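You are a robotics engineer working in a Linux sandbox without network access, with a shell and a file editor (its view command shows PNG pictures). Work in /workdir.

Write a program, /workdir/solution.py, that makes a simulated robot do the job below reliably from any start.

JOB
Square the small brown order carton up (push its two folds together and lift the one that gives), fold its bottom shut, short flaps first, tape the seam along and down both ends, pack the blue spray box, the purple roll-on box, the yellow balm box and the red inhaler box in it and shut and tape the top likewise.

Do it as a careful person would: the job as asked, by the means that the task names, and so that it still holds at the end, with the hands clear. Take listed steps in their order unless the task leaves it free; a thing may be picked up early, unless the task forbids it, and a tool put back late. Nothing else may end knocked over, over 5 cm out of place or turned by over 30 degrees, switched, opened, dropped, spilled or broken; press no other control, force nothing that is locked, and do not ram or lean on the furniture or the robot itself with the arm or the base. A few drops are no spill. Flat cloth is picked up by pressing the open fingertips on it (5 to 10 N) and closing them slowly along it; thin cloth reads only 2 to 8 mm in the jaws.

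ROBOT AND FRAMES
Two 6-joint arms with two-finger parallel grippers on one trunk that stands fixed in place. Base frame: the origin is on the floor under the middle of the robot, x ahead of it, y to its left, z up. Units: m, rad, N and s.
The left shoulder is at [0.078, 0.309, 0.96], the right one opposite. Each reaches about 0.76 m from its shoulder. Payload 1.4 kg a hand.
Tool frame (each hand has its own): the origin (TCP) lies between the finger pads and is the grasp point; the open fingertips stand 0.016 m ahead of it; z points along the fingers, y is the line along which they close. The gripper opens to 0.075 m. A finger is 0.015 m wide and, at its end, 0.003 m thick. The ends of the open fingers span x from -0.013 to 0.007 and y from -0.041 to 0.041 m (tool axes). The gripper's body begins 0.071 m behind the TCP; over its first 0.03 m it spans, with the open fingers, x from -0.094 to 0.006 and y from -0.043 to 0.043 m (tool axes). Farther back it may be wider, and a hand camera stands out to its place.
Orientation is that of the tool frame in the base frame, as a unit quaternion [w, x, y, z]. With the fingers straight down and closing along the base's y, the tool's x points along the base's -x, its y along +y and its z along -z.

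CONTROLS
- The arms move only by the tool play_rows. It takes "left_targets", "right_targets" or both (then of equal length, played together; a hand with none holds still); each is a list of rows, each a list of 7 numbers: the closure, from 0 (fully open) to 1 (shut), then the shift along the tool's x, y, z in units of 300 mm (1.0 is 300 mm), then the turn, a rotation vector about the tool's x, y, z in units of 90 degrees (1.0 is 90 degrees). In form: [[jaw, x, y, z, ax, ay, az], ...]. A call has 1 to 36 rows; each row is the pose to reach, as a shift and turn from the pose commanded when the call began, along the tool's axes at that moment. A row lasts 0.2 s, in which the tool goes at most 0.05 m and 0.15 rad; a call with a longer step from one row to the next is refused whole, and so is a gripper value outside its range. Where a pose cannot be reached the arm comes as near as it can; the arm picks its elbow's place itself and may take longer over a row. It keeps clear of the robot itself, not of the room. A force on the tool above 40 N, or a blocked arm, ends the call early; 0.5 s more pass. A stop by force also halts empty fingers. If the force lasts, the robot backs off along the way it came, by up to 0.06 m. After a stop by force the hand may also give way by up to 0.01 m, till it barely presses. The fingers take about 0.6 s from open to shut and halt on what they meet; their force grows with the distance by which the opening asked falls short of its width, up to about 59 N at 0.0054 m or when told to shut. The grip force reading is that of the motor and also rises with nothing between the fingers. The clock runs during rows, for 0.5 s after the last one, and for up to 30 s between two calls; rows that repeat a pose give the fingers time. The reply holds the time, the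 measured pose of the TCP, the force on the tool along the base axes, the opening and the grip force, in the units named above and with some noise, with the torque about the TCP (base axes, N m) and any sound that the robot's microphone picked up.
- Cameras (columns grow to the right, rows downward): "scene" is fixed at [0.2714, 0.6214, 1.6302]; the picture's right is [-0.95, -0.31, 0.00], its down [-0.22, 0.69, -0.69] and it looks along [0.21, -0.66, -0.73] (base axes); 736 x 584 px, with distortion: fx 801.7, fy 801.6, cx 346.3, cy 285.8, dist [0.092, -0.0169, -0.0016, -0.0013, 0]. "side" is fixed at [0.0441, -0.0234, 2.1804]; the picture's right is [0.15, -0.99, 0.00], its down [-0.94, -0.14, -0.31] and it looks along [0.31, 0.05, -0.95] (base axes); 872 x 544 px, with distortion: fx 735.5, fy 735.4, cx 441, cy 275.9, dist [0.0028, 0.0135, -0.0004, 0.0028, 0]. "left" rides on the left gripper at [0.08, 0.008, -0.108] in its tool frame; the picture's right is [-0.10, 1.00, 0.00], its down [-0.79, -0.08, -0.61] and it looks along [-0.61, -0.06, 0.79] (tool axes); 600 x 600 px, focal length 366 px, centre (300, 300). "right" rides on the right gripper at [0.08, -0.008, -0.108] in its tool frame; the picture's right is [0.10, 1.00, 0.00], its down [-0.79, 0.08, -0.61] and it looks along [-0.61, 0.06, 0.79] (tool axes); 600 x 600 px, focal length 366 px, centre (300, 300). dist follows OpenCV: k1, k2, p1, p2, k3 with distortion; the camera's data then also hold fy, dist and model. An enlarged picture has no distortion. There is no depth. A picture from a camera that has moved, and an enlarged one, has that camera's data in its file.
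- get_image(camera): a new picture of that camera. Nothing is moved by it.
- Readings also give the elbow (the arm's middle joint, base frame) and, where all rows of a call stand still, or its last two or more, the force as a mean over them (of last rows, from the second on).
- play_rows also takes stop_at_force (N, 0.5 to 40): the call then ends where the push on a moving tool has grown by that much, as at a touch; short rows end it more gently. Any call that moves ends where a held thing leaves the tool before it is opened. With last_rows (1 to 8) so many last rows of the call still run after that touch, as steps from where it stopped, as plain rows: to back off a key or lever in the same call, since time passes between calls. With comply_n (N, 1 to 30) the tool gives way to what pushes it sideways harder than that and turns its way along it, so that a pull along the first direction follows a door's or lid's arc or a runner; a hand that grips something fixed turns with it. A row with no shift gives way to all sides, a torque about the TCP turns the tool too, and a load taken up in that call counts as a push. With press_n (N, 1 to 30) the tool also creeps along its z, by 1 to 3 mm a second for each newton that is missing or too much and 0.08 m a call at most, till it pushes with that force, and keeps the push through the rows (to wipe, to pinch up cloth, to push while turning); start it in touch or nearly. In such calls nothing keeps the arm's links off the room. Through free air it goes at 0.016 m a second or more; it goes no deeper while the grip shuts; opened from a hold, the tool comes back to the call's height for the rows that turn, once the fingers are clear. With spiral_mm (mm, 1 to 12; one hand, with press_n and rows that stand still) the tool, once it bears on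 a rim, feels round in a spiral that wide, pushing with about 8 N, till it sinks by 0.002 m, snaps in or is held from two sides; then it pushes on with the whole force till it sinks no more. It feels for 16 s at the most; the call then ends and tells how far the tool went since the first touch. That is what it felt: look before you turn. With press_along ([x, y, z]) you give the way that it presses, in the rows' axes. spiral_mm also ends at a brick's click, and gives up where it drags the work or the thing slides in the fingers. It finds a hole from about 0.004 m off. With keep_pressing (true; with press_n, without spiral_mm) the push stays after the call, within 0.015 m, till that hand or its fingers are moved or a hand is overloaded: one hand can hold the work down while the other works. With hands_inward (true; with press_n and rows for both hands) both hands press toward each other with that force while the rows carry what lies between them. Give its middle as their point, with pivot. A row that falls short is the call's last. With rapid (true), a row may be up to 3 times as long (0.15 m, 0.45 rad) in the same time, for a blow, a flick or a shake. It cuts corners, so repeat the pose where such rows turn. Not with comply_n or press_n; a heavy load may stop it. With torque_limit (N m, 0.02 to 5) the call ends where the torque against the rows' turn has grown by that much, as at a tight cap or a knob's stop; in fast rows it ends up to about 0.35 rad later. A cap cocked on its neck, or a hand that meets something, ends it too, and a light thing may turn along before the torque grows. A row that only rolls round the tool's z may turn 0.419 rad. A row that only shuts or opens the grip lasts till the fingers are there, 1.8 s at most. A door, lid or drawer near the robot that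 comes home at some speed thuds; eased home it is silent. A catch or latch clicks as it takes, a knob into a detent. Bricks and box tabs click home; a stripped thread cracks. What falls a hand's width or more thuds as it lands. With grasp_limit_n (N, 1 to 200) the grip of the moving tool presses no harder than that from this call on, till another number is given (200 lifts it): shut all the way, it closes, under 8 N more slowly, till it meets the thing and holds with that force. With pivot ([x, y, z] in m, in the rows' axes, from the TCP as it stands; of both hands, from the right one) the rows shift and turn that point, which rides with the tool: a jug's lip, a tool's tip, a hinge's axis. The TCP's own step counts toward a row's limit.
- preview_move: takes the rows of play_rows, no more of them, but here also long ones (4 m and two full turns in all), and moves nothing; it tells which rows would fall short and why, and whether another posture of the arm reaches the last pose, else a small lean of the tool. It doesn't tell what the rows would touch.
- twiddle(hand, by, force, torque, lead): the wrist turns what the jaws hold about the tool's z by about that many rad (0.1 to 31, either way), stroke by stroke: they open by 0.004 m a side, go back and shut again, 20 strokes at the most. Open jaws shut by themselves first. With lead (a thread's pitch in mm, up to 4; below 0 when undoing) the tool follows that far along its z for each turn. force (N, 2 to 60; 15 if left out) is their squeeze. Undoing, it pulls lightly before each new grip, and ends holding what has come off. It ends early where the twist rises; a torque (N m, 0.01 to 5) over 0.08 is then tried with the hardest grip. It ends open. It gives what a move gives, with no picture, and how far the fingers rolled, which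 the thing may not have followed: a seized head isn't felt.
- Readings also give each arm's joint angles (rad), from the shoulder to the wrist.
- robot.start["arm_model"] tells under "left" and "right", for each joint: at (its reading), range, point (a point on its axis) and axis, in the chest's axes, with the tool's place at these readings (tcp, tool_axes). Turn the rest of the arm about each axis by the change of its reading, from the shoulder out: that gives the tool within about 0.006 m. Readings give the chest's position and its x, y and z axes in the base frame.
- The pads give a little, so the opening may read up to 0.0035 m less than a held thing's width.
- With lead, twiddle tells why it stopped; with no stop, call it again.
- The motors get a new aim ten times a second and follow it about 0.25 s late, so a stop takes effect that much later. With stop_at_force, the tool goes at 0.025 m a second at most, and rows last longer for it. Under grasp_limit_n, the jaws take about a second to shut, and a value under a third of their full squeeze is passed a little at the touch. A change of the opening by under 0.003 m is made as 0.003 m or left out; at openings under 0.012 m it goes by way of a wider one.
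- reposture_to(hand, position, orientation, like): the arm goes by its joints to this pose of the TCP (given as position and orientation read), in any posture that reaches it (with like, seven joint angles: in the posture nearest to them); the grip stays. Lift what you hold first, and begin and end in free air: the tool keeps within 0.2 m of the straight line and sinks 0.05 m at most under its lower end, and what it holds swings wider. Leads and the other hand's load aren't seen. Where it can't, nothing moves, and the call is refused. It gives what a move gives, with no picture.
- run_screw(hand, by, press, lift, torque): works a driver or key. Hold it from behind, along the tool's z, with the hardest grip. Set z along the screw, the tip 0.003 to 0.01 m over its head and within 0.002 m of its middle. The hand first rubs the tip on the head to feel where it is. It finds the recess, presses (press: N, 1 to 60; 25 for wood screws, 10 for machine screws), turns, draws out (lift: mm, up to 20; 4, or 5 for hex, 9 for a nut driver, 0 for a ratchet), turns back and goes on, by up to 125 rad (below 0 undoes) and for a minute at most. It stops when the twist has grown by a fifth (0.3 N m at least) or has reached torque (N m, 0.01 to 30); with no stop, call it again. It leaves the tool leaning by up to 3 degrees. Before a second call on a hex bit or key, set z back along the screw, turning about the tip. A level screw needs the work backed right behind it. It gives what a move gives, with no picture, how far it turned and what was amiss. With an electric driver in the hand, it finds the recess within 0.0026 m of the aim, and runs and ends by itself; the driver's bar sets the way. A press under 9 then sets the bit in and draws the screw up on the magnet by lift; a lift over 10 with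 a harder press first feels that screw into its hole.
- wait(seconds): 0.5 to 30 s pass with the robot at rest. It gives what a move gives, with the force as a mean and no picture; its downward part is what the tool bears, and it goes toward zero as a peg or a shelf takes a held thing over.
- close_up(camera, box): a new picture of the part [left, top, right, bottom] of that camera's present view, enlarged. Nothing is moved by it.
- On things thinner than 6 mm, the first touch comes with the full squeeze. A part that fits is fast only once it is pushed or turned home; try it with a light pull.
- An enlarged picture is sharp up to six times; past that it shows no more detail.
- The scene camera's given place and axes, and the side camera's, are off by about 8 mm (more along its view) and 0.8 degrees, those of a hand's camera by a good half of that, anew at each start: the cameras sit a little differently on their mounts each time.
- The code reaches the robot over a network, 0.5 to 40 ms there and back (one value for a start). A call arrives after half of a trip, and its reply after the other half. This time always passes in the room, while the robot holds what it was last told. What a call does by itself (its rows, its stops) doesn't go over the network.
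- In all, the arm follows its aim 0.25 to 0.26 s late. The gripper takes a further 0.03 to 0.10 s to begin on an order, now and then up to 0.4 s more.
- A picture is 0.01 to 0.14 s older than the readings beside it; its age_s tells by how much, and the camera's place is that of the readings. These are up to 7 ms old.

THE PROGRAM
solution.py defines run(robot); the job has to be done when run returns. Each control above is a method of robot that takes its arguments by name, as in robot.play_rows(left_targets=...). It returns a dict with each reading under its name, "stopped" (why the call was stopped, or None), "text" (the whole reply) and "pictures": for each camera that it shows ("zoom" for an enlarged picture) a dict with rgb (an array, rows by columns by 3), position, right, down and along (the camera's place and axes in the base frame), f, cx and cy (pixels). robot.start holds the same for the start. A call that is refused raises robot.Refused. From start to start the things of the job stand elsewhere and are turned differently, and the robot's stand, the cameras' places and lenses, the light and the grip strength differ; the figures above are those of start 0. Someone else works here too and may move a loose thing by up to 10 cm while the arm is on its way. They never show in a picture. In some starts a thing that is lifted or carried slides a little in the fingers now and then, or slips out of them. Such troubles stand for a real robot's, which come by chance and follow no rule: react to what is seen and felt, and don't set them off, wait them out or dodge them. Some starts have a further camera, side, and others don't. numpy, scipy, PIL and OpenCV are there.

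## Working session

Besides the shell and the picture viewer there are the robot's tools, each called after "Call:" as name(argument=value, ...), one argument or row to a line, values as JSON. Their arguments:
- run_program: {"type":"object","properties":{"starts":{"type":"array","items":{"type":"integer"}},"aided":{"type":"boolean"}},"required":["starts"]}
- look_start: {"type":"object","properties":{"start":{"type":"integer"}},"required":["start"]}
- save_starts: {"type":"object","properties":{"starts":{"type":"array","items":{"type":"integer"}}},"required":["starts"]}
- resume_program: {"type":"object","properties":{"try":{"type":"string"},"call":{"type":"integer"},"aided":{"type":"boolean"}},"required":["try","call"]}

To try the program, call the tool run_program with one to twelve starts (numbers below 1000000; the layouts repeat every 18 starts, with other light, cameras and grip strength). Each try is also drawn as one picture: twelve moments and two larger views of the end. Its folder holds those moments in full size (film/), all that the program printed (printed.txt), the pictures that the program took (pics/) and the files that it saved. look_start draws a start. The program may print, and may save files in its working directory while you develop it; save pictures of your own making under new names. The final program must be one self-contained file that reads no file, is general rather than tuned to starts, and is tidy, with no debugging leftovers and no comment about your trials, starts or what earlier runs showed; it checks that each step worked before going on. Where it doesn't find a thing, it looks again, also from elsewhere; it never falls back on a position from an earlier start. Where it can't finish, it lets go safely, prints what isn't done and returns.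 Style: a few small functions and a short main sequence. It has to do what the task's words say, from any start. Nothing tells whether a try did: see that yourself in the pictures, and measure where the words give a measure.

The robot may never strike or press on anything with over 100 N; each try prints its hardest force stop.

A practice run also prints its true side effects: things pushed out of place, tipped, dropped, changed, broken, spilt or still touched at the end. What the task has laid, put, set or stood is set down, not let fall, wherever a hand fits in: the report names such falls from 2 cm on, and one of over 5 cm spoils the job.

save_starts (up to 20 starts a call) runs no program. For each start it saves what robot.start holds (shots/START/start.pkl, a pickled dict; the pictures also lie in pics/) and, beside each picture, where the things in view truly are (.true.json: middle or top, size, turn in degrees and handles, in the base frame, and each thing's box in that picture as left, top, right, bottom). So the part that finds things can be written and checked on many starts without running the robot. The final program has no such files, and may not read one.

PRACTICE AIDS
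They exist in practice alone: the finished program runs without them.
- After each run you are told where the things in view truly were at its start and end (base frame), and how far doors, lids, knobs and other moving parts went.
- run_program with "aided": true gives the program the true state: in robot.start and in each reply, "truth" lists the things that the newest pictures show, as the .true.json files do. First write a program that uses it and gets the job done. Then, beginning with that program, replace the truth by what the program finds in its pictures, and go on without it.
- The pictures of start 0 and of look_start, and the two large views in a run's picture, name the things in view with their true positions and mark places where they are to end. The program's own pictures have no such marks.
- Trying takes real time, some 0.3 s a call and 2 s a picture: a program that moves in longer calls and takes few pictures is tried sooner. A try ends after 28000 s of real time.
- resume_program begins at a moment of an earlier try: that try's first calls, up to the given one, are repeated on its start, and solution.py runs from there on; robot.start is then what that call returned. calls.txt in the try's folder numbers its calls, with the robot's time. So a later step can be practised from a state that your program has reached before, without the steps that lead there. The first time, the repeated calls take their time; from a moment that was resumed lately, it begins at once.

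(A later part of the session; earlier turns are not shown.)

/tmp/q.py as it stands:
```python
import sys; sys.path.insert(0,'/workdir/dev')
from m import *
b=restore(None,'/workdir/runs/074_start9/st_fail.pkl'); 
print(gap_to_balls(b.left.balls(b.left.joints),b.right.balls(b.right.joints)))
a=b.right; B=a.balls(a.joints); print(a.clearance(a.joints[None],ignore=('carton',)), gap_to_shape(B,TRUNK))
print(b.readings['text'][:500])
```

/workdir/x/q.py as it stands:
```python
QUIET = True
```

```bash
cd /workdir && cat src/p3*.py
```

```text
# ---------------------------------------------------------------------------- seeing

# hue, half width of hue, least and most saturation, least brightness
COLOURS = {'brown': (32, 11, 0.24, 0.68, 0.12), 'orange': (31, 10, 0.53, 2, 0.2),
           'green': (140, 45, 0.13, 0.5, 0.1), 'white': (0, 200, -1, 0.17, 0.55),
           'blue': (217, 18, 0.3, 2, 0.15), 'purple': (272, 22, 0.25, 2, 0.12),
           'yellow': (53, 9, 0.42, 2, 0.2), 'red': (3, 13, 0.42, 2, 0.15), 'dark': (0, 200, -1, 0.2, -1)}


def ramp(value, low, high):
    return np.clip((value - low) / (high - low), 0, 1)


class View:
    """A picture, the true place of its camera and the balls of the arms that hide things in it."""

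    def __init__(self, picture, camera=None, tint=1):
        axes = np.column_stack([picture['right'], picture['down'], picture['along']])
        self.place = self.stated = pose(picture['position'], Rotation.from_matrix(axes).as_matrix())
        self.focus = np.array([picture['f'], picture.get('fy', picture['f'])])
        self.centre = np.array([picture['cx'], picture['cy']]) - 0.5
        self.distortion = picture.get('dist', np.zeros(5))
        self.rgb = cv2.GaussianBlur((picture['rgb'] / tint).astype(np.float32), (0, 0), 0.7)
        self.camera, self.masks = camera, {}

    def project(self, points, place=None):
        """Pixels of points; those that the camera cannot see land far outside the picture."""
        local = at(inverse(self.place if place is None else place), points)
        x, y = np.moveaxis(local[..., :2] / np.maximum(local[..., 2:], 1e-3), -1, 0)
        r = x * x + y * y
        k1, k2, p1, p2, k3 = self.distortion
        gain = np.where(r < 1.5, 1 + r * (k1 + r * (k2 + r * k3)), 10)
        return np.stack([x * gain + 2 * p1 * x * y + p2 * (r + 2 * x * x),
                         y * gain + 2 * p2 * x * y + p1 * (r + 2 * y * y)], -1) * self.focus + self.centre

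    def shows(self, points, border=5):
        pixels, (rows, columns) = self.project(points), self.rgb.shape[:2]
        last_row = 0.72 * rows if self.camera in CAMERAS[:2] else rows
        inside = ((pixels > border) & (pixels < np.array([columns, last_row]) - border)).all(-1)
        local = at(inverse(self.place), points)
        distance = np.linalg.norm(local, axis=-1, keepdims=True)
        centres, radii = self.blockers[:, :3], self.blockers[:, 3]
        along = local / distance @ centres.T
        hidden = ((centres ** 2).sum(1) - along ** 2 < radii ** 2) & (along > 0.05) & (along < distance)
        return inside & (local[..., 2] > 0.03) & ~hidden.any(-1)

    def mask(self, *colours):
        """How much each pixel has one of the colours, from 0 to 1."""
        if colours not in self.masks:
            hue, saturation, value = cv2.split(cv2.cvtColor(self.rgb / 255, cv2.COLOR_RGB2HSV))
            self.masks[colours] = np.max([
                ramp(np.abs(wrap(hue - middle)), width + 2, width - 2) * ramp(value, dim - 0.03, dim + 0.03)
                * ramp(saturation, low - 0.03, low + 0.03) * ramp(saturation, high + 0.03, high - 0.03)
                * (value < 0.3 if name == 'dark' else 1)
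                for name in colours for middle, width, low, high, dim in [COLOURS[name]]], 0).astype(np.float32)
        return self.masks[colours]

    def sample(self, image, pixels):
        grid = pixels.reshape(len(pixels), -1, 2).astype(np.float32)
        found = cv2.remap(image, grid[..., 0], grid[..., 1], cv2.INTER_LINEAR, borderMode=cv2.BORDER_REPLICATE)
        return found.reshape(pixels.shape[:-1] + image.shape[2:])

    def share(self, points, *colours):
        """The mean of a mask over those points that are in view, and how many they are."""
        points = points[self.shows(points)]
        return (self.sample(self.mask(*colours), self.project(points)).mean() if len(points) else 0), len(points)


def edge_points(halves, spacing):
    """Points along the edges of blocks: the block, the place in it and the edge's axis."""
    found = []
    for k, half in enumerate(halves):
        for axis, signs in itertools.product(range(3), itertools.product((-1, 1), repeat=2)):
            count = int(2 * half[axis] / spacing)
            if count > 1:
                points = np.tile(np.insert(signs, axis, 0) * half, (count, 1))
                points[:, axis] = np.linspace(-1, 1, count) * (half[axis] - spacing * 0.7)
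                found.append(np.c_[np.full(count, k), points, np.full(count, axis)])
    found = np.concatenate(found)
    return found[:, 0].astype(int), found[:, 1:4], found[:, 4].astype(int)


def on_blocks(shape, block, local):
    return shape[0][block, :3, 3] + np.einsum('nij,nj->ni', shape[0][block, :3, :3], local)


def first_hit(shape, origin, rays):
    """Where each ray first meets the shape, in lengths of the ray; infinite where it misses."""
    start = within(shape, origin)
    along = within(shape, origin + rays) - start + 1e-12
    a, b = (-shape[1] - start) / along, (shape[1] - start) / along
    near, far = np.minimum(a, b).max(-1), np.maximum(a, b).min(-1)
    return np.where((near < far) & (far > 0), near, np.inf).min(-1)


def outline(shape, view, place, others=None, spacing=0.006):
    """Points on a shape's silhouette: block, place in it, pixel and outward normal in the picture."""
    block, local, axis = edge_points(shape[1], spacing)
    points, eye = on_blocks(shape, block, local), place[:3, 3]
    keep = view.shows(at(view.place @ inverse(place), points))
    block, local, axis, points = block[keep], local[keep], axis[keep], points[keep]
    rays = points - eye
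    normals = np.cross(shape[0][block, :3, axis], rays)
    normals /= np.linalg.norm(normals, axis=1, keepdims=True) + 1e-12
    normals *= np.sign(((points - shape[0][block, :3, 3]) * normals).sum(1, keepdims=True))
    pixel = np.linalg.norm(rays, axis=1, keepdims=True) / view.focus[0]
    keep = np.isinf(first_hit(shape, eye, rays + 0.0002 * normals))
    keep &= np.isinf(first_hit(shape, eye, rays + 3 * pixel * normals))
    if others is not None:
        keep &= first_hit(others, eye, rays) > 1
    outward = normals[keep] @ place[:3, :2]
    outward /= np.linalg.norm(outward, axis=1, keepdims=True) + 1e-12
    return block[keep], local[keep], view.project(points[keep], place), outward


def seek_edges(view, pixels, outward, reach, colours, close):
    """How far out from each pixel the colours end (NaN where they do not), and whether a gripper is there.

    If the pixels are close to the edge already, the place where the table begins counts too.
    """
    if not len(pixels):
        return np.zeros(0), np.zeros(0, bool)
    span = np.arange(-reach - 4, reach + 4.1, 0.5)
    grid = pixels[:, None] + span[:, None] * outward[:, None]
    inner, rows = np.arange(8, len(span) - 8), np.arange(len(pixels))
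    sums = np.cumsum([view.sample(view.mask(*colours), grid), -0.9 * close * view.sample(view.mask('green'), grid)], -1)
    drop = ((2 * sums[..., inner] - sums[..., inner - 7] - sums[..., inner + 7]) / 7).max(0)
    best = (drop * (1 - 0.4 * np.abs(span[inner]) / reach)).argmax(1)
    window = view.sample(view.rgb, grid[rows[:, None], inner[best][:, None] + np.arange(-7, 8)])
    inside, outside = window[:, :3].mean(1), window[:, -3:].mean(1)
    contrast = inside - outside - 0.8 * (inside - outside).mean(1, keepdims=True)
    blend = np.einsum('nkc,nc->nk', window - outside[:, None], contrast)
    blend /= ((inside - outside) * contrast).sum(1, keepdims=True) + 1e-6
    gripper = (outside.max(1) < 75) & (np.ptp(outside, axis=1) < 0.17 * outside.max(1) + 3)
    offset = span[inner[best]] - 3.75 + np.clip(blend, -0.1, 1.1).sum(1) / 2
    return np.where((drop[rows, best] > 0.5) & ~gripper, offset, np.nan), gripper


class Fit:
    """Fits a model, which gives a shape for its parameters, to silhouettes in views.

    The parameters stay within about spread of guess. The calibration may change too, within its
    doubt and toward pull, and each view by its own noise. Afterwards quality is the share of the
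    silhouette that lies on an edge, and support the number of such points.
    """

    def __init__(self, bot, model, guess, spread, views, colours, reach=0.02, others=None, pull=0):
        self.bot, self.model, self.views, self.guess = bot, model, views, np.array(guess, float)
        self.spread, self.shared = np.array(spread), slice(len(guess), len(guess) + len(bot.errors))
        prior = np.zeros(self.shared.stop + 6 * len(views))
        x, prior[self.shared], self.links = prior.copy(), pull, []
        for k, view in enumerate(views):
            view.place = bot.eye(view, bot.errors)
            own = view.noise @ np.eye(6, 6 * len(views), 6 * k)
            self.links.append(block_diag(np.diag(self.spread), np.c_[view.rates @ bot.root, own]))
        for width in [reach * 0.6 ** k for k in range(12) if reach * 0.6 ** k > 0.003] + [0.002, 0.002]:
            self.match(x, width, colours, others)
            for _ in range(3):
                normal, slope = self.equations(x)
                x = x - np.linalg.solve(normal + np.eye(len(x)), slope + x - prior)
        self.x, self.places = self.unpack(x)
        self.shift, self.covariance = x[self.shared], np.linalg.inv(normal + np.eye(len(x)))
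        apart = np.delete(np.delete(normal + np.eye(len(x)), self.shared, 0), self.shared, 1)
        self.doubt = np.sqrt(np.diag(np.linalg.inv(apart)))[:len(guess)] * self.spread
        self.support = sum(self.hits)
        self.quality = self.support / max(sum(self.totals), 1)

    def teach(self):
        self.bot.learn(self.shift, self.covariance[self.shared, self.shared])

    def unpack(self, x):
        return (self.guess + self.spread * x[:len(self.guess)],
                [nudged(view.place, link[-6:] @ x) for view, link in zip(self.views, self.links)])

    def match(self, x, width, colours, others):
        parameters, places = self.unpack(x)
        shape, self.edges, self.totals = self.model(parameters), [], []
        for view, place in zip(self.views, places):
            block, local, pixels, outward = outline(shape, view, place, others)
            distance = np.linalg.norm(place[:3, 3] - shape[0][:, :3, 3].mean(0))
            reach = int(np.clip(width * view.focus[0] / distance, 3, 70))
            offset, hidden = seek_edges(view, pixels, outward, reach, colours, width < 0.005)
            ok = ~np.isnan(offset)
            self.edges.append((block[ok], local[ok], (pixels + offset[:, None] * outward)[ok], outward[ok] * 2 / reach))
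            self.totals.append(int((~hidden).sum()))

    def misses(self, k, shape, place):
        block, local, pixels, outward = self.edges[k]
        return ((self.views[k].project(on_blocks(shape, block, local), place) - pixels) * outward).sum(1)

    def equations(self, x):
        parameters, places = self.unpack(x)
        shape, normal, slope, self.hits = self.model(parameters), 0, 0, []
        shapes = [self.model(parameters + step) for step in 1e-5 * np.eye(len(parameters))]
        for k, (place, link) in enumerate(zip(places, self.links)):
            misses = self.misses(k, shape, place)
            changed = [self.misses(k, other, place) for other in shapes]
            changed += [self.misses(k, shape, nudged(place, step)) for step in 1e-5 * np.eye(6)]
            J = (changed - misses) / 1e-5
            weighted = J / (1 + 4 * misses ** 2)
            normal, slope = normal + link.T @ (weighted @ J.T) @ link, slope + link.T @ (weighted @ misses)
            self.hits.append(int((np.abs(misses) < 1).sum()))
        return normal, slope


class Map:
    """A grid over the workplace, on which views are laid together."""

    CELL = 0.005

    def __init__(self, middle=(0.42, -0.1), radius=(0.56, 0.85)):
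        x, y = (np.arange(m - r, m + r, self.CELL) for m, r in zip(middle, radius))
        self.points = np.stack(np.meshgrid(x, y, [0.0], indexing='ij'), -1)[:, :, 0]

    def colour(self, views, colours, heights):
        """The mean of a mask over all views and heights that see each cell; 0 where none does."""
        total = seen = 0
        for view, height in itertools.product(views, heights):
            points = self.points + (TABLE + height) * Z
            shown = view.shows(points[::2, ::2]).repeat(2, 0).repeat(2, 1)[:len(points), :points.shape[1]]
            total = total + shown * view.sample(view.mask(*colours), view.project(points))
            seen = seen + shown
        return total / (seen + 0.3)

    def cover(self, values, size, heading):
        """The mean of values over a rectangle, for each place of its middle."""
        count = int(np.hypot(*size[:2]) / 2 / self.CELL) + 1
        cells = (np.indices((2 * count + 1,) * 2).transpose(1, 2, 0) - count) * self.CELL
        beyond = np.abs(cells @ turn(Z, heading)[:2, :2]) - np.array(size[:2]) / 2
        kernel = ramp(beyond.max(-1), self.CELL / 2, -self.CELL / 2)
        return cv2.filter2D(values.astype(np.float32), -1, kernel / kernel.sum(), borderType=cv2.BORDER_CONSTANT)

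    def search(self, values, size, headings=range(-90, 90, 6)):
        """The rectangle that covers the highest values: their mean and its x, y and heading."""
        scores = np.array([self.cover(values, size, heading) for heading in headings])
        k, i, j = np.unravel_index(scores.argmax(), scores.shape)
        return scores[k, i, j], np.r_[self.points[i, j, :2], headings[k]]


def locate(views, colours, size, grid=None, headings=range(-90, 90, 6)):
    """Roughly where a block of this colour and size stands on the table."""
    grid = grid or Map()
    heights = size[2] * (np.array([0.2, 0.5, 0.9]) if size[2] > 0.02 else np.ones(1))
    values = grid.colour(views, colours, heights) - grid.colour(views, ('green',), heights)
    return grid.search(values, size, headings)
```

```bash
cd /workdir && cat src/p8b*.py src/p9*.py; cat dev/t2.py dev/t4.py
```

```text
# ---------------------------------------------------------------------------- turning over and packing

def laying_over(bot, goal):
    """The clamp that lays the taped carton down at goal; it holds beside the middle, so the weight helps."""
    contact, rolls = np.array([LONG / 2 + CARD, 0.056, -0.011]), (0, 20, 45, 75, 90, 90, 90)
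    bulk = blocks((pose((TOP - LEGS) / 2 * Z), (LONG + 2 * CARD, WIDE + 2 * CARD, TOP + LEGS)))
    heading, axis = bot.places['carton'][2], contact * [0, 1, 1]
    first, last = at(standing_pose(bot), axis), at(lying_pose(goal + [0, 0, 180], 90), axis)
    frames = [tip_at(first + share * (last - first) + lift * Z,
                     turn(Z, heading + share * wrap(goal[2] - heading, 180)) @ turn(X, roll), axis)
              for roll, share, lift in zip(rolls, (0, 0.1, 0.3, 0.65, 1, 1, 1), (0, 0.04, 0.065, 0.06, 0.04, 0.012, 0))]
    return Clamp(bot, 'carton', bulk, contact, frames, rolls, 0.025, OPEN), goal


def lay_over(bot):
    """Both hands take the carton by its ends and lay it down with its open end toward the robot."""
    goals = [free_spot_near(bot, ideal, 0.1, 0.025, (LONG + 0.01, LONG_WALL + FLAP))
             for ideal in ((0.4, -0.19, -100), (0.4, -0.15, -100), (0.4, -0.17, -88))]
    for _ in range(2):
        track_carton(bot, *bot.arms, loose=3)
        clamp, goal = max((laying_over(bot, goal) for goal in goals), key=lambda found: found[0].score)
        check(clamp.score > 0, 'the carton cannot be laid down where it is')
        clamp.hover()
    clamp.play(4.5, 0.9)
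    put_lying_carton(bot, goal, 90)
    track_lying_carton(bot, *bot.arms)


def turn_over(bot):
    if not bot.upright:
        lay_over(bot)
    stand_up(bot)


PACK_GRIPS, PACK_JAWS = box_grips([(flip, -0.035, 0) for flip in (0, 180)], 0.016), 0.043
FLOOR, RIM = 2 * CARD - TOP, LEGS + TOP - 2 * CARD
# way in, place and lean; the boxes stand on the short flaps, since they would tip into the gap between those
SLOTS = ((0.05, 0.077, 10), (-0.05, -0.077, -10), (0.01, 0.039, 0), (-0.019, -0.038, 0))


def across(x, y, height, lean=0):
    """A box across the carton, in its frame, that high above its floor."""
    return pose([x, y, FLOOR + height + abs(way(lean)[1]) * BOX[1] / 2], turn(Y, -lean) @ turn(Z, -90))


def pack_scores(bot, colour, spots):
    """For a box at each spot, how well either of the grips that fit into the carton can be had."""
    boxes = np.array([[on_table(spot, lift) for lift in (0, 0.05)] for spot in spots])
    options = boxes[:, None] @ PACK_GRIPS[:, None]
    return bot.right.rate(options.reshape(-1, 2, 4, 4), ignore=(colour,), opening=0.06).reshape(-1, 2)


def handy_spots(bot, colour):
    """Free spots near the right shoulder from which a box can be packed; the best come first."""
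    shoulder = bot.right.shoulder * [1, 1, 0]
    spots = np.array([np.r_[(shoulder + r * way(azimuth))[:2], azimuth + swing]
                      for r in np.arange(0.26, 0.52, 0.02) for azimuth in range(-60, 20, 4) for swing in (0, 25, -25)])
    gap, inside = footing(bot, spots, BOX, (colour,))
    merit = np.minimum(gap, 0.05) + np.minimum(inside, 0.07)
    free = np.flatnonzero((gap > 0.018) & (inside > 0.05))
    scores = pack_scores(bot, colour, spots[free]).max(1) if len(free) else np.zeros(0)
    return spots[[free[k] for k in np.argsort(-merit[free] - 3 * scores) if scores[k] > 0.008]]


def nearest_unpacked(bot):
    return min(unpacked(bot), key=lambda colour: np.linalg.norm(bot.places[colour][:2] - bot.right.shoulder[:2]))


def pack_spot(bot):
    """Where the carton is to stand so as to leave the right hand room for the boxes; it stays if it may."""
    spots = [work_spot(bot, aside) for aside in (0, 0.04, 0.07, 0.1)]
    for spot in sorted(spots, key=lambda spot: not near_spot(spot, bot.places['carton'], 0.012, 3.5)):
        with supposing(bot, carton=standing_carton(bot, np.r_[spot, 90, 0, 0, 0, 0])):
            if (all(carry_grip(bot.right, colour, bot.places[colour])[0] > 0.005 for colour in unpacked(bot))
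                    and len(handy_spots(bot, nearest_unpacked(bot))) > 2):
                return spot
    return spots[2]


def bring_box_near(bot, colour):
    spots = handy_spots(bot, colour)
    move = len(spots) and carry_to_any(bot, bot.right, colour, spots, margin=0.015)
    check(move, 'there is no way to bring the %s box near' % colour)
    carry_box(bot, *move)


def lower_box(bot, colour, entry, place, lean):
    """Puts the box that the right hand holds into the carton."""
    right, start = bot.right, bot.places['carton']

    def tool(x, y, height, lean=0):
        B = standing_pose(bot) @ across(x, y, height, lean) @ pose(0, turn(Z, 180 * (right.grip[0, 0] > 0)))
        return right.raised(B @ right.grip, 0, inverse(right.grip)[:3, 3])

    right.travel(tool(entry, 0, RIM + 0.04))
    track_carton(bot, right, loose=4)
    check(near_spot(bot.places['carton'], start, 0.02, 8), 'the carton has moved')
    right.bear(gauge(right, blocks((pose(BOX[2] / 2 * Z), BOX)), (colour, 'white')), *BOX_LOAD)
    between = FLAP / 2 * (way(bot.flaps[FAR]) - way(bot.flaps[NEAR]))[1]
    right.move(tool(entry, between, RIM + 0.02), step=0.012)
    right.settle()
    right.move(tool(entry, between, RIM - 0.02), tool(entry, 0, 0.09, lean / 2), tool(entry, 0, 0.015, lean), step=0.008)
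    right.settle(rounds=1)
    right.move(tool(place, 0, 0.012, lean), step=0.005)
    right.move(tool(place, 0, 0, lean), step=0.003)
    check((right.place - right.goal)[2, 3] < 0.012, 'the %s box does not go down into the carton' % colour)
    let_go(right, PACK_JAWS)
    bot.packed.append(colour)
    right.move(backed(right.goal, 0.04), step=0.005)
    right.move(tool(entry, 0, 0.08), tool(entry, 0, 0.15), step=0.015)


def seen_inside(bot, colours):
    """Those of the boxes that show in the carton from above."""
    K, found, view = standing_pose(bot), set(), None
    tops = at(K, np.array(list(itertools.product(np.arange(-0.09, 0.091, 0.004), np.arange(-0.05, 0.051, 0.01), [FLOOR + BOX[2]]))))
    for _ in range(3):
        if len(found) < len(colours):
            view = look_at(bot.right, at(K, TOP * Z), view, distances=(0.2, 0.4), slopes=(65, 89), margin=0.025)
            found |= {colour for colour in colours if view.share(tops, colour)[0] > 0.06}
    return [colour for colour in colours if colour in found]


def pack_boxes(bot):
    """Stands the boxes across the carton, those at its ends first."""
    for _ in range(16):
        colours = unpacked(bot)
        if not colours:
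            bot.packed = seen_inside(bot, bot.packed)
            return check(not unpacked(bot), 'not all boxes are in the carton')
        if any(bot.flat[colour] for colour in colours):
            store_boxes(bot)
        drag_carton(bot, pack_spot(bot))
        colour = nearest_unpacked(bot)
        scores = pack_scores(bot, colour, [bot.places[colour]])[0]
        if scores.max() < 0.006:
            bring_box_near(bot, colour)
        elif pick_box(bot, bot.right, colour, PACK_GRIPS[scores.argmax()], 0.06, 0.1):
            lower_box(bot, colour, *SLOTS[len(bot.packed)])
    raise Trouble('the boxes could not be packed')


# ---------------------------------------------------------------------------- trouble

def withdraw(arm):
    """Takes a hand back, or up if it holds something, till it is clear of everything."""
    path = [arm.goal]
    for _ in range(8):
        path.append(arm.raised(path[-1], 0.025) if arm.held else arm.raised(backed(path[-1], 0.025), 0.005))
    q, room = arm.solve(path)
    gaps = np.where(np.minimum.accumulate(room) > -0.03, np.minimum(arm.clearance(q), 0.015), -1)
    gaps[:7] -= 0.001 * np.arange(6, -1, -1) * (arm.held == 'gun')    # far enough for the tape to tear off
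    if gaps[2] > -0.9 and arm.clearance(q[0]) < 0.03:
        arm.move(*path[1:gaps[2:].argmax() + 3], step=0.012)


def free_hands(bot):
    """Lets go of the carton, sets down what is carried and brings both hands to rest."""
    if not bot.lying:    # its flaps may spring up
        bot.obstacles['carton'] = block_on_table(bot.places['carton'], (LONG + 0.02, WIDE + 0.02, stand_height(bot) + LEGS))
    for arm in bot.right, bot.left:
        arm.press(0 * Z)
        if not arm.held or arm.reading('opening') < 0.015:
            let_go(arm, min(arm.reading('opening') + 0.015, OPEN))
        withdraw(arm)
    for arm in sorted(bot.arms, key=lambda arm: bool(arm.held)):
        if arm.held == 'gun':
            lay_gun_down(bot, bot.places['gun'])
        elif arm.held:
            set_box_down(bot, arm, bot.places[arm.held], 0.048)
        rest(arm)


def take_stock(bot):
    """Looks at all things anew."""
    find_carton(bot)
    track_gun(bot)
    if bot.upright and not bot.lying:
        bot.packed += seen_inside(bot, [colour for colour in unpacked(bot) if colour not in bot.obstacles])
    for colour in unpacked(bot):
        track_box(bot, colour)


def attempt(bot, step, tries=5):
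    """Whether a step could be done; after any trouble it is begun again from what is seen then."""
    for count in range(tries):
        try:
            if count:
                free_hands(bot)
            if count and 'unknown' not in bot.obstacles:
                take_stock(bot)
            step(bot)
            return True
        except Exception as trouble:
            print('Trouble:', trouble)
    return False


# ---------------------------------------------------------------------------- the job

STEPS = [('get its bearings', calibrate), ('find the things', survey), ('slide the carton aside', shift_carton_aside),
         ('stand the boxes aside', store_boxes), ('square the carton', square_carton), ('stand it up', stand_up),
         ('shut and tape its bottom', shut_and_tape), ('turn it over', turn_over), ('pack the boxes', pack_boxes),
         ('shut and tape its top', shut_and_tape), ('put the tape gun back', return_gun)]


def run(robot):
    bot = Bot(robot)
    undone = [name for name, _ in itertools.dropwhile(lambda step: attempt(bot, step[1]), STEPS)]
    attempt(bot, free_hands, 2)
    if undone and 'home' in bot.places:
        attempt(bot, return_gun, 2)
    print('The robot did not: ' + '; '.join(undone) if undone else 'The carton is packed and taped shut.')
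from q import *
run='136_start20'
bot,views=load(run,'c21')
print(bot.errors.round(3))
bot.errors, bot.root = 0 * bot.errors, np.diag(ERROR_SPREAD); bot.learn(0 * bot.errors, np.eye(48))
v=picture(bot,run,3); v.blockers=np.zeros((0,4)); spot=find_flat_carton(bot,[v]); print(spot)
shape=lying_carton(spot); ims=[]; own=0
for c in (4,6,8,10,12,14,17,19,21):
    v=picture(bot,run,c); v.blockers=np.zeros((0,4))
    fit = Fit(bot, lambda _: shape, [], [], [v], ('brown',), 0.035 if c==4 else 0.025 if own>1 else 0.07)
    print(c,round(fit.quality,2),fit.support); ims+=draw(fit)
    if fit.quality > 0.5 and fit.support > 60: fit.teach(); own+=c>4
sheet(ims,cols=3,w=420)
from q import *
run='136_start20'
bot,views=load(run,'c21')
v=picture(bot,run,3); v.blockers=np.zeros((0,4)); views=[v]
grid = Map(); ims=[]
brown = grid.colour(views, ('brown',), [FLAT_CARTON[2]]) - grid.colour(views, ('green',), [FLAT_CARTON[2]])
for _ in range(3):
    score, (x, y, heading) = grid.search(brown, FLAT_CARTON)
    brown[cells_in(grid, (x, y, heading), FLAT_CARTON[:2])] = 0
    f=Fit(bot, lying_carton, [x, y, wrap(heading + 90, 180) - 90], [0.02, 0.02, 5], views, ('brown',), 0.03)
    print(score,x,y,heading,f.quality,f.support); ims+=draw(f)
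ims=[ims[0],cv2.cvtColor(np.uint8(v.mask('brown')*255),cv2.COLOR_GRAY2BGR)]
sheet(ims,cols=2,w=640)
```

```bash
cd /workdir && cat src/p2*.py
```

```text
# ---------------------------------------------------------------------------- the arms

JOINT_LOW = np.array([-2.583, -1.536, 0.035, -1.536, 0.035, -2.059])
JOINT_HIGH = np.array([3.019, 2.059, 3.054, 1.536, 3.106, 2.059])
STIFFNESS = np.array([80, 80, 80, 10, 10, 10])
FRICTION = np.array([0.006, 0.020, 0.017, 0.013, 0.013, 0.013])    # angle by which a joint trails
DROOP = np.array([0, 0.002, 0.004, 0, 0, 0])
BACKLASH = np.radians([0.09, 0.09, 0.03, 0.17, 0.22, 0.25])
JOINT_NOISE = np.radians([0.1, 0.12, 0.12, 0.2, 0.2, 0.2])
CAMERAS = ('left', 'right', 'scene', 'side')
# how far off may be each arm's joints, foot and camera mount, and then each fixed camera
ERROR_SPREAD = np.r_[np.tile([8, 14, 8, 35, 20, 45, 8, 3, 4, 12, 12, 1, 5, 5, 5, 7, 7, 7], 2),
                     np.tile([9, 9, 9, 14, 14, 14], 2)] / 1000
UPPER_ARM, FOREARM, WRIST = 0.264, np.array([0.245, 0, 0.06]), 0.0741
FLANGE_TO_TOOL = pose([0.1662, 0, -0.044], turn(Y, 90))
OPEN = 0.075
TIP = 0.016 * Z
TRUNK = blocks((pose([0.04, 0, 0.821]), (0.26, 0.88, 0.082)), (pose([-0.03, 0, 1.3]), (0.08, 0.08, 1)),
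               (pose([0.06, 0.3, 0.92]), (0.11, 0.11, 0.11)),
               (pose([0.06, -0.3, 0.92]), (0.11, 0.11, 0.11)))
LINK_BALLS = (chain([0, 0, 0.12, 0.042], [0, 0, UPPER_ARM, 0.042], 4),
              chain([0.03, 0, 0.05, 0.04], [0.23, 0, 0.06, 0.034], 7),
              np.array([[0, 0, 0, 0.04], [0.05, 0, 0.03, 0.04], [0.074, 0, 0.07, 0.038]]),
              chain([-0.015, 0, 0, 0.038], [0.015, 0, 0, 0.038], 2))


def hand_balls(opening):
    balls = [chain([-0.044, 0, -0.11, 0.035], [-0.044, 0, -0.14, 0.035], 2),
             chain([0, 0, -0.112, 0.015], [0.06, 0, -0.112, 0.013], 4), [[0.082, 0, -0.112, 0.02]]]
    for side in (-1, 1):
        near, far = side * (opening / 2 + 0.002), side * (opening / 2 + 0.012)
        balls += [chain([0, near, 0.012, 0.005], [-0.006, far, -0.055, 0.013], 6),
                  chain([-0.016, near, -0.003, 0.006], [-0.082, far, -0.06, 0.013], 5),
                  chain([-0.075, side * 0.028, -0.086, 0.021], [-0.012, side * 0.028, -0.086, 0.021], 3)]
    return np.concatenate(balls)


def gap_between_arms(*arms):
    """Given their balls; the robot keeps its links farther apart than its hands."""
    return gap_to_balls(*(balls + np.outer(np.arange(balls.shape[-2]) < 16, [0, 0, 0, 0.015]) for balls in arms))


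def tip_at(point, R, offset=TIP):
    """The tool pose that puts the fingertips, or another point of the tool, at point."""
    return pose(point - R @ offset, R)


def backed(T, distance):
    return T @ pose(-distance * Z)


def meeting_point(inward):
    """The point of the shut fingertips that meets a surface, given the way into it in the tool's axes."""
    return np.array([-0.001, 0, 0.016]) + [0.007, 0.003, 0] * np.clip(5 * inward, -1, 1)


def takes_hold(inward):
    """Whether the fingers' ends meet that surface; their edges and backs would slide on it."""
    roots = np.array([[x, y, -0.05] for x in (0.006, -0.094) for y in (-0.024, 0.024)]) - meeting_point(inward)
    return (roots @ inward).max() < -0.018 and 0.9 * inward[0] + 0.45 * abs(inward[1]) - inward[2] < -0.15


def hinge(axis, angle, offset):
    T = np.zeros(np.shape(angle) + (4, 4))
    i, j = (axis + 1) % 3, (axis + 2) % 3
    T[..., axis, axis] = T[..., 3, 3] = 1
    T[..., i, i] = T[..., j, j] = np.cos(angle)
    T[..., j, i], T[..., i, j] = np.sin(angle), -np.sin(angle)
    T[..., :3, 3] = offset
    return T


class Arm:
    """An arm's geometry, calibration and present orders. Joints and poses are the true ones."""

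    def __init__(self, bot, name):
        self.bot, self.name = bot, name
        self.side = 1 if name == 'right' else -1
        self.shoulder = np.array([0.06, -0.3 * self.side, 0.96])
        self.opening, self.cargo, self.offsets = OPEN, np.zeros((0, 4)), np.zeros(6)
        self.weight, self.held = (np.zeros(3), TIP), None
        self.restart()
        self.lens = inverse(self.command) @ View(bot.readings['pictures'][name]).stated
        self.calibrate(np.zeros(18))

    def calibrate(self, errors):
        """Errors of the six joints, of the arm's foot and of the camera's mount."""
        self.aim, self.offsets = self.aim + errors[:6] - self.offsets, errors[:6]
        self.foot, self.mount = self.fixtures(errors)

    def fixtures(self, errors):
        return nudged(pose(self.shoulder), errors[6:12]) @ pose(-self.shoulder), nudged(self.lens, errors[12:])

    @property
    def stated(self):
        w, x, y, z = self.reading('orientation')
        return pose(self.reading('position'), Rotation.from_quat([x, y, z, w]).as_matrix())

    def restart(self):
        """Takes the place where the arm is as the one it was told."""
        self.lead, self.trim, self.push = np.zeros(6), np.zeros(6), (np.zeros(3), TIP)
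        self.command, self.aim = self.stated, self.joints

    def confirm(self):
        """Tells the robot outright to be where it is, since rows only say how to go on from the last one."""
        position, orientation, like = (self.reading(what).tolist() for what in ('position', 'orientation', 'joint angles'))
        self.command = self.stated
        with contextlib.suppress(self.bot.robot.Refused):
            self.bot.readings = self.bot.robot.reposture_to(hand=self.name, position=position, orientation=orientation, like=like)

    def reading(self, what):
        return np.array(self.bot.readings[self.name + '_' + what])

    @property
    def encoders(self):
        return np.delete(self.reading('joint angles'), 2) - BACKLASH * self.lead / FRICTION

    @property
    def joints(self):
        return self.encoders + self.offsets

    @property
    def place(self):
        return self.tool(self.joints)

    @property
    def other(self):
        return self.bot.left if self.side > 0 else self.bot.right

    @property
    def busy(self):
        return self.push[0].any() or self.weight[0].any()

    @property
    def goal(self):
        return self.tool(self.aim)

    def links(self, q):
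        q = np.moveaxis(np.asarray(q), -1, 0)
        upper = hinge(2, self.side * q[0], self.shoulder) @ hinge(1, q[1], 0.02 * X)
        fore = upper @ hinge(1, q[2] - np.pi / 2, UPPER_ARM * Z)
        wrist = fore @ hinge(1, q[3], FOREARM)
        flange = wrist @ hinge(2, self.side * (np.pi / 2 - q[4]), WRIST * X)
        return upper, fore, wrist, flange, flange @ hinge(0, self.side * q[5], 0) @ FLANGE_TO_TOOL

    def tool(self, q):
        return self.foot @ self.links(q)[-1]

    def solve(self, T):
        """The joints for one pose or many, and how far they are from their limits."""
        F = inverse(self.foot) @ np.asarray(T) @ inverse(FLANGE_TO_TOOL)
        x, y, z = np.moveaxis(F[..., :3, 3] - self.shoulder, -1, 0)
        azimuth = np.arctan2(y, x)
        M = hinge(2, -azimuth, 0) @ F
        pitch, roll = np.arctan2(-M[..., 2, 0], M[..., 0, 0]), np.arctan2(-M[..., 1, 2], M[..., 1, 1])
        out, up = np.hypot(x, y) - 0.02 - WRIST * np.cos(pitch), z + WRIST * np.sin(pitch)
        a, b, span = UPPER_ARM, np.linalg.norm(FOREARM), np.hypot(out, up)
        bend = np.arccos(np.clip((span ** 2 - a * a - b * b) / (2 * a * b), -1, 1))
        lift = np.arctan2(out, up) - np.arctan2(b * np.sin(bend), a + b * np.cos(bend))
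        elbow = bend + np.arctan2(FOREARM[2], FOREARM[0])
        q = np.stack([self.side * azimuth, lift, elbow, wrap(pitch - lift - elbow + np.pi / 2, 2 * np.pi),
                      np.pi / 2 - self.side * np.arcsin(np.clip(M[..., 1, 0], -1, 1)), self.side * roll], -1)
        room = np.minimum(q - self.offsets - JOINT_LOW, JOINT_HIGH - q + self.offsets).min(-1)
        return q, np.minimum(room, (a + b - span - 0.003) * 10)

    def jacobian(self, q):
        T = self.tool(q + np.r_[np.zeros((1, 6)), 1e-5 * np.eye(6)])
        spin = T[1:, :3, :3] @ T[0, :3, :3].T
        return np.c_[T[1:, :3, 3] - T[0, :3, 3], spin[:, [2, 0, 1], [1, 2, 0]]].T / 1e-5

    def balls(self, q, opening=None):
        hand = np.r_[hand_balls(self.opening if opening is None else opening), self.cargo]
        parts = [np.concatenate([local[:, :3] @ F[..., :3, :3].swapaxes(-1, -2) + F[..., None, :3, 3],
                                 np.broadcast_to(local[:, 3:], F.shape[:-2] + (len(local), 1))], -1)
                 for local, F in zip(LINK_BALLS + (hand,), self.foot @ np.array(self.links(q)))]
        return np.concatenate(parts, -2)

    def clearance(self, q, ignore=(), opening=None, alone=False, touch=None):
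        """The gap to the nearest thing not named in ignore; the fingers' ends may meet the shape touch."""
        balls = self.balls(q, opening)
        shapes = [shape for name, shape in self.bot.obstacles.items() if name not in ignore]
        gap = gap_to_shape(balls, joined(shapes + [TRUNK]))
        upper_arm = np.stack([balls[..., 0, :] + k * (balls[..., 1, :] - balls[..., 0, :]) for k in range(-2, 3)], -2)
        gap = np.minimum(gap, gap_to_balls(balls[..., 16:, :], upper_arm) - 0.025)
        if touch is not None:
            gap = np.minimum(gap, gap_to_shape(balls[..., balls.reshape(-1, *balls.shape[-2:])[0, :, 3] > 0.009, :], touch))
        return gap if alone else np.minimum(gap, gap_between_arms(balls, self.other.balls(self.other.joints)))

    def rate(self, options, alone=True, **how):
        """For each series of poses its least gap, or a tenth of its joints' room; 0.02 is plenty."""
        q, room = self.solve(options)
        scores = np.minimum(room.min(1) / 10, 0.02)
        good = np.flatnonzero(scores > 0)
        for part in np.array_split(good, len(good) // 100 + 1) if len(good) else ():
            scores[part] = np.minimum(scores[part], self.clearance(q[part], alone=alone, **how).min(1))
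        return scores

    def choose(self, options, costs=0, **how):
        """The series of poses that has enough room and costs least."""
        options = np.array(options)
        scores = self.rate(options, **how)
        best = (np.minimum(scores, 0.012) - costs - (scores < 0)).argmax()
        check(scores[best] >= 0, 'the %s arm has no room for its work' % self.name)
        return options[best]

    def raised(self, T, height, about=np.zeros(3)):
        """T lifted, and leaned outward about a point of the tool as far as the wrist needs it."""
        T = shifted(T, height * Z)
        axis = np.cross(T[:3, 3] - self.shoulder, Z)
        options = np.array([turned(T, axis, angle, at(T, about)) for angle in range(0, 45, 2)])
        return options[np.minimum(self.solve(options)[1], 0.06).argmax()]

    def order(self, q):
        """The pose to command for the joints q, with friction and loads allowed for."""
        self.lead = np.clip(self.lead + 4 * (q - self.aim), -FRICTION, FRICTION)
        self.aim, R, J = q, self.tool(q)[:3, :3], self.jacobian(q)
        wrench = sum(np.r_[force, np.cross(R @ point, force)] for force, point in (self.weight, self.push))
        strain = self.trim + J.T @ wrench / STIFFNESS
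        # an order that lies too far beyond the hand for its force would count as a blocked arm
        strain /= max(1, (np.linalg.norm(J[:3] @ strain) - 0.0033 * np.linalg.norm(wrench[:3])) / 0.052)
        told = q - self.offsets + self.lead * (1 + BACKLASH / FRICTION) - DROOP + strain
        told[2] = max(told[2], 0.32)
        return self.links(np.clip(told, JOINT_LOW + 0.005, JOINT_HIGH - 0.005))[-1]

    def tethered(self, T):
        """An order drawn in so far that the arm does not count as blocked if it stays where it is."""
        gap = (T - self.stated)[:3, 3]
        return shifted(T, -unit(gap) * max(0, np.linalg.norm(gap) - 0.058 - 0.003 * np.linalg.norm(self.push[0] + self.weight[0])))

    def correct(self, ignore=()):
        """Adds what the arm is short of its goal to its orders, except along the ways that it pushes."""
        J = self.jacobian(self.aim)
        miss = J @ (self.aim - self.joints)
        swing = np.cross(miss[3:], self.goal[:3, :3] @ self.push[1])
        for direction in ignore:
            miss[:3] -= ((miss[:3] + swing) @ direction) * direction
        short = np.linalg.solve(J, miss)
        short[np.abs(short) < 0.002] = 0
        back = short * self.lead < 0
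        self.trim += np.where(back, 0.4, 0.8) * short
        self.trim *= min(1, 0.05 / max(np.linalg.norm(J[:3] @ self.trim), 1e-9))
        self.lead = np.where(back, np.sign(short) * FRICTION * 0.8, self.lead)
        return np.linalg.norm(miss[:3] + swing)

    def move(self, *poses, **how):
        self.bot.move({self: poses}, **how)

    def move_by(self, shift, **how):
        self.move(shifted(self.goal, shift), **how)

    def settle(self, **how):
        self.bot.settle(self, **how)

    def press(self, force, *poses, point=TIP, **how):
        """Builds up a push on point of the tool, while it goes through the poses."""
        self.bot.move({self: poses}, pushes={self: (force, point)}, **how)

    def bear(self, grip, balls, middle, weight):
        """Takes on a load; grip is the tool's pose in the frame in which its balls and middle are given."""
        self.grip, self.cargo = grip, np.c_[at(inverse(grip), balls[:, :3]), balls[:, 3]]
        self.weight = (weight * Z, at(inverse(grip), middle))

    def set_jaws(self, opening, **how):
        self.opening = opening
        self.bot.send({self: [self.command]}, **how)

    def travel(self, T, opening=None):
        """Goes to T by a way round all known things."""
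        goal, room = self.solve(T)
        check(room > -0.01, 'the %s arm cannot reach a pose' % self.name)
        if not self.other.busy and gap_between_arms(self.balls(goal, opening), self.other.balls(self.other.joints)) < -0.003:
            rest(self.other)
        self.opening = self.opening if opening is None else opening
        self.trim, self.push = np.zeros(6), (np.zeros(3), TIP)
        orders = []
        for q in route(self.clearance, self.aim, goal):
            count = int(np.abs(q - self.aim).max() / 0.1) + 1
            orders += [self.order(step) for step in np.linspace(self.aim, q, count + 1)[1:]]
        self.bot.send({self: orders})


def route(clearance, start, goal):
    """Waypoints in joint space from start to goal, by way of up to two random postures."""
    ends = np.array([start, goal])
    tight = clearance(ends) - 0.003

    def free(a, b, margin=0.025, slack=0):
        q = np.linspace(a, b, int(np.abs(b - a).max() / 0.04) + 2)
        needed = (tight + 0.06 * np.maximum(np.abs(q[:, None] - ends).max(-1) - slack, 0)).min(-1)
        return (clearance(q) > np.minimum(needed, margin)).all()

    def length(*path):
        return np.linalg.norm(np.diff([start, *path, goal], axis=0) * [2, 2, 2, 1, 1, 0.5], axis=1).sum()

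    if free(start, goal, 0.02, 0.12):
        return [goal]
    random = np.random.default_rng(0)
    for spread in (0.15, 0.25, 0.35, 0.5, 0.5, 0.7):
        vias = start + random.uniform(-0.2, 1.2, (80, 1)).clip(0, 1) * (goal - start)
        vias = np.clip(vias + random.normal(0, spread, vias.shape), JOINT_LOW + 0.15, JOINT_HIGH - 0.15)
        vias = sorted(vias[(clearance(vias) > 0.025) & (vias[:, 2] > 0.5)], key=length)
        firsts, lasts = [], []
        for q in vias:
            ways = free(start, q), free(q, goal)
            if all(ways):
                return [q, goal]
            firsts += [q] * int(ways[0])
            lasts += [q] * int(ways[1])
        for a, b in sorted(itertools.product(firsts, lasts), key=lambda pair: length(*pair))[:60]:
            if free(a, b):
                return [a, b, goal]
    raise Trouble('there is no free way for an arm')


class Bot:
    """Both arms, the cameras and what is known of the things around."""

    def __init__(self, robot):
        self.robot, self.readings = robot, robot.start
        self.arms = self.left, self.right = Arm(self, 'left'), Arm(self, 'right')
        self.obstacles, self.places = {}, {}
        self.errors, self.root = np.zeros(len(ERROR_SPREAD)), np.diag(ERROR_SPREAD)
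        self.fixed = {name: View(picture, name) for name, picture in robot.start['pictures'].items()
                      if name in CAMERAS[2:]}
        self.tints, self.flat = {}, {}
        self.fold, self.flaps, self.lying, self.upright = 2, np.zeros(4), True, False
        self.seams, self.packed = 0, []

    def send(self, orders, **options):
        """Plays commanded poses, given as equally long lists by arm. A loaded arm gets time to come to rest."""
        paths = {arm: [arm.command] for arm in orders}
        for poses in zip(*orders.values()):
            count = int(max(steps_between(paths[arm][-1], T, 0.048, 8.3) for arm, T in zip(orders, poses))) + 1
            for arm, T in zip(orders, poses):
                paths[arm] += line(paths[arm][-1], T, count)
        length, pause = len(next(iter(paths.values()))), 3 * any(arm.busy for arm in orders)
        for first in range(1, length, 33):
            rows = {}
            for arm, path in paths.items():
                local = inverse(arm.command) @ np.array(path[first:first + 33] + path[-1:] * pause * (first + 33 >= length))
                rows[arm.name + '_targets'] = [
                    [1 - arm.opening / OPEN] + (T[:3, 3] / 0.3).tolist()
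                    + (rotation_vector(T) / (np.pi / 2)).tolist() for T in local]
            reply = self.robot.play_rows(**rows, **options)
            for arm, path in paths.items():
                arm.command = path[first:first + 33][-1]
            self.take(reply, length - 1)

    def take(self, reply, rows=1):
        """Notes a reply. A single row that fell short does no harm; any other early end is trouble."""
        self.readings = reply
        short = [arm for arm in self.arms if arm.name + ' hand out of reach' in reply['text']]
        if reply['stopped'] or (short and rows > 1):
            for arm in self.arms:
                arm.restart()
                arm.confirm()
            raise Trouble('a move ended early: %s' % (reply['stopped'] or 'out of reach'))
        for arm in short:
            arm.confirm()

    def wait(self, seconds):
        self.take(self.robot.wait(seconds=seconds))

    def move(self, paths, step=0.025, angle=6, pushes=None, opening=None, tether=False):
        """Moves hands together in straight lines through their poses; pushes grow on the way."""
        legs = max(1, *map(len, paths.values()))
        stops = {arm: ([arm.goal, *poses] + [(arm.goal, *poses)[-1]] * legs)[:legs + 1]
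                 for arm, poses in paths.items()}
        counts = [int(max(steps_between(T[k], T[k + 1], step, angle) for T in stops.values())) + (3 if pushes else 1)
                  for k in range(legs)]
        plans = {arm: arm.solve(sum((line(T[k], T[k + 1], counts[k]) for k in range(legs)), []))
                 for arm, T in stops.items()}
        for arm, (_, room) in plans.items():
            check(room.min() > -0.04, 'the %s arm cannot follow a path' % arm.name)
        orders = {arm: [] for arm in plans}
        for arm, (joints, _) in plans.items():
            force, point = (pushes or {}).get(arm, arm.push)
            arm.opening = arm.opening if opening is None else opening
            for q, present in zip(joints, np.linspace(arm.push[0], force, len(joints) + 1)[1:]):
                arm.push = (present, point)
                orders[arm].append(arm.tethered(arm.order(q)) if tether else arm.order(q))
        self.send(orders)

    def settle(self, *arms, ignore=(), rounds=3, tolerance=0.0015):
        for _ in range(rounds):
            before = [(arm.lead, arm.trim.copy()) for arm in arms]
            if max([arm.correct(ignore) for arm in arms]) < tolerance:
                for arm, (lead, trim) in zip(arms, before):
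                    arm.lead, arm.trim = lead, trim
                return
            self.send({arm: [arm.tethered(arm.order(arm.aim))] for arm in arms})

    def eye(self, view, errors):
        """Where the camera of a view was, given the errors of arms and cameras."""
        k = CAMERAS.index(view.camera)
        if view.camera in self.fixed:
            whole = self.fixed[view.camera].stated
            return nudged(whole, errors[24 + 6 * k:][:6]) @ inverse(whole) @ view.stated
        arm, own = self.arms[k], errors[18 * k:][:18]
        foot, mount = arm.fixtures(own)
        return foot @ arm.links(view.encoders + own[:6])[-1] @ mount

    def learn(self, shift, covariance):
        """Improves the calibration; both are given in units of its present doubt."""
        self.errors = self.errors + self.root @ shift
        self.root = self.root @ np.linalg.cholesky(covariance)
        for k, arm in enumerate(self.arms):
            arm.calibrate(self.errors[18 * k:][:18])
        for view in self.fixed.values():
            view.place = self.eye(view, self.errors)

    def view(self, picture, camera):
        view, k = View(picture, camera, self.tints.get(camera, 1)), CAMERAS.index(camera)
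        view.encoders = self.arms[k].encoders if k < 2 else None
        view.place = self.eye(view, self.errors)
        view.rates = np.column_stack([difference(view.place, self.eye(view, self.errors + step)) / 1e-5
                                      for step in 1e-5 * np.eye(len(self.errors))])
        shake = view.rates[:, 18 * k:][:, :6] * JOINT_NOISE if k < 2 else np.zeros((6, 6))
        view.noise = np.linalg.cholesky(shake @ shake.T + 0.0004 ** 2 * np.eye(6))
        balls = np.concatenate([arm.balls(arm.joints)[:-len(arm.cargo) or None] for arm in self.arms])
        view.blockers = np.c_[at(inverse(view.place), balls[:, :3]), balls[:, 3]]
        return view

    def look(self, arm):
        return self.view(self.robot.get_image(camera=arm.name)['pictures'][arm.name], arm.name)

    def look_fixed(self, target=None, radius=0.2):
        """Views of the fixed cameras, enlarged around target if there is one."""
        views = []
        for name, whole in self.fixed.items():
            if target is None:
                picture = self.robot.get_image(camera=name)['pictures'][name]
            else:
                size = np.array(whole.rgb.shape[1::-1])
                reach = radius * whole.focus[0] / np.linalg.norm(whole.place[:3, 3] - target)
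                half = size / 2 * np.clip(2 * reach / size[1], 1 / 6, 0.99)
                middle = np.clip(whole.project(target), half, size - half)
                box = np.r_[middle - half, middle + half].astype(int).tolist()
                picture = self.robot.close_up(camera=name, box=box)['pictures']['zoom']
            views.append(self.view(picture, name))
        return views
```

```bash
cd /workdir && grep -n "^def \|^class " src/p5*.py && sed -n '/^def box_grips/,/^def carry_grip/p' src/p5*.py
```

```text
7:def table_spot(bot, x, y, heading):
11:def in_table(bot, spot):
15:def near_spot(a, b, distance, angle):
19:def footing(bot, spots, size, ignore):
30:def stroke(start, goal, via=None):
37:def can_slide(bot, name, size, spots):
44:def free_ways(bot, name, size, goal):
53:def slide_grip(arm, name, size, spots):
68:def slide(arm, name, size, spots, grip, force=11):
82:def hover(arm, T, opening, height=0.09):
89:def track_flat_carton(bot, *arms):
100:def slide_carton(bot, goal, distance, angle):
122:def shift_carton_aside(bot):
129:class Clamp:
178:def clamp_tools(sign, contact, rolls, gap, opening):
194:def stood_up(spots):
199:def room_to_stand(bot, colour, spots):
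204:def tumbling(bot, colour, spot):
217:def tumble(bot, colour):
230:def slide_box(bot, arm, colour, spots, grip):
241:def slide_to_tumble(bot, colour):
259:def slide_apart(bot, colour):
275:def box_grips(choices, depth):
280:def carry_grip(arm, colour, *spots):
293:def pick_box(bot, arm, colour, grip, opening, lift):
316:def gauge(arm, shape, colours, *arms):
330:def let_go(arm, opening):
336:def set_box_down(bot, arm, goal, opening):
348:def carry_box(bot, arm, colour, goal, grip, opening):
353:def carry_to_any(bot, arm, colour, goals, then=None, margin=0.025):
368:def store_depth(bot):
373:def stored(bot, colour):
378:def next_box_move(bot, colours):
403:def unpacked(bot):
407:def store_boxes(bot):
def box_grips(choices, depth):
    return np.array([tip_at([offset * np.cos(np.radians(flip)), 0, BOX[2] - depth], facing(flip, 90 - lean))
                     for flip, offset, lean in choices])


def carry_grip(arm, colour, *spots):
```

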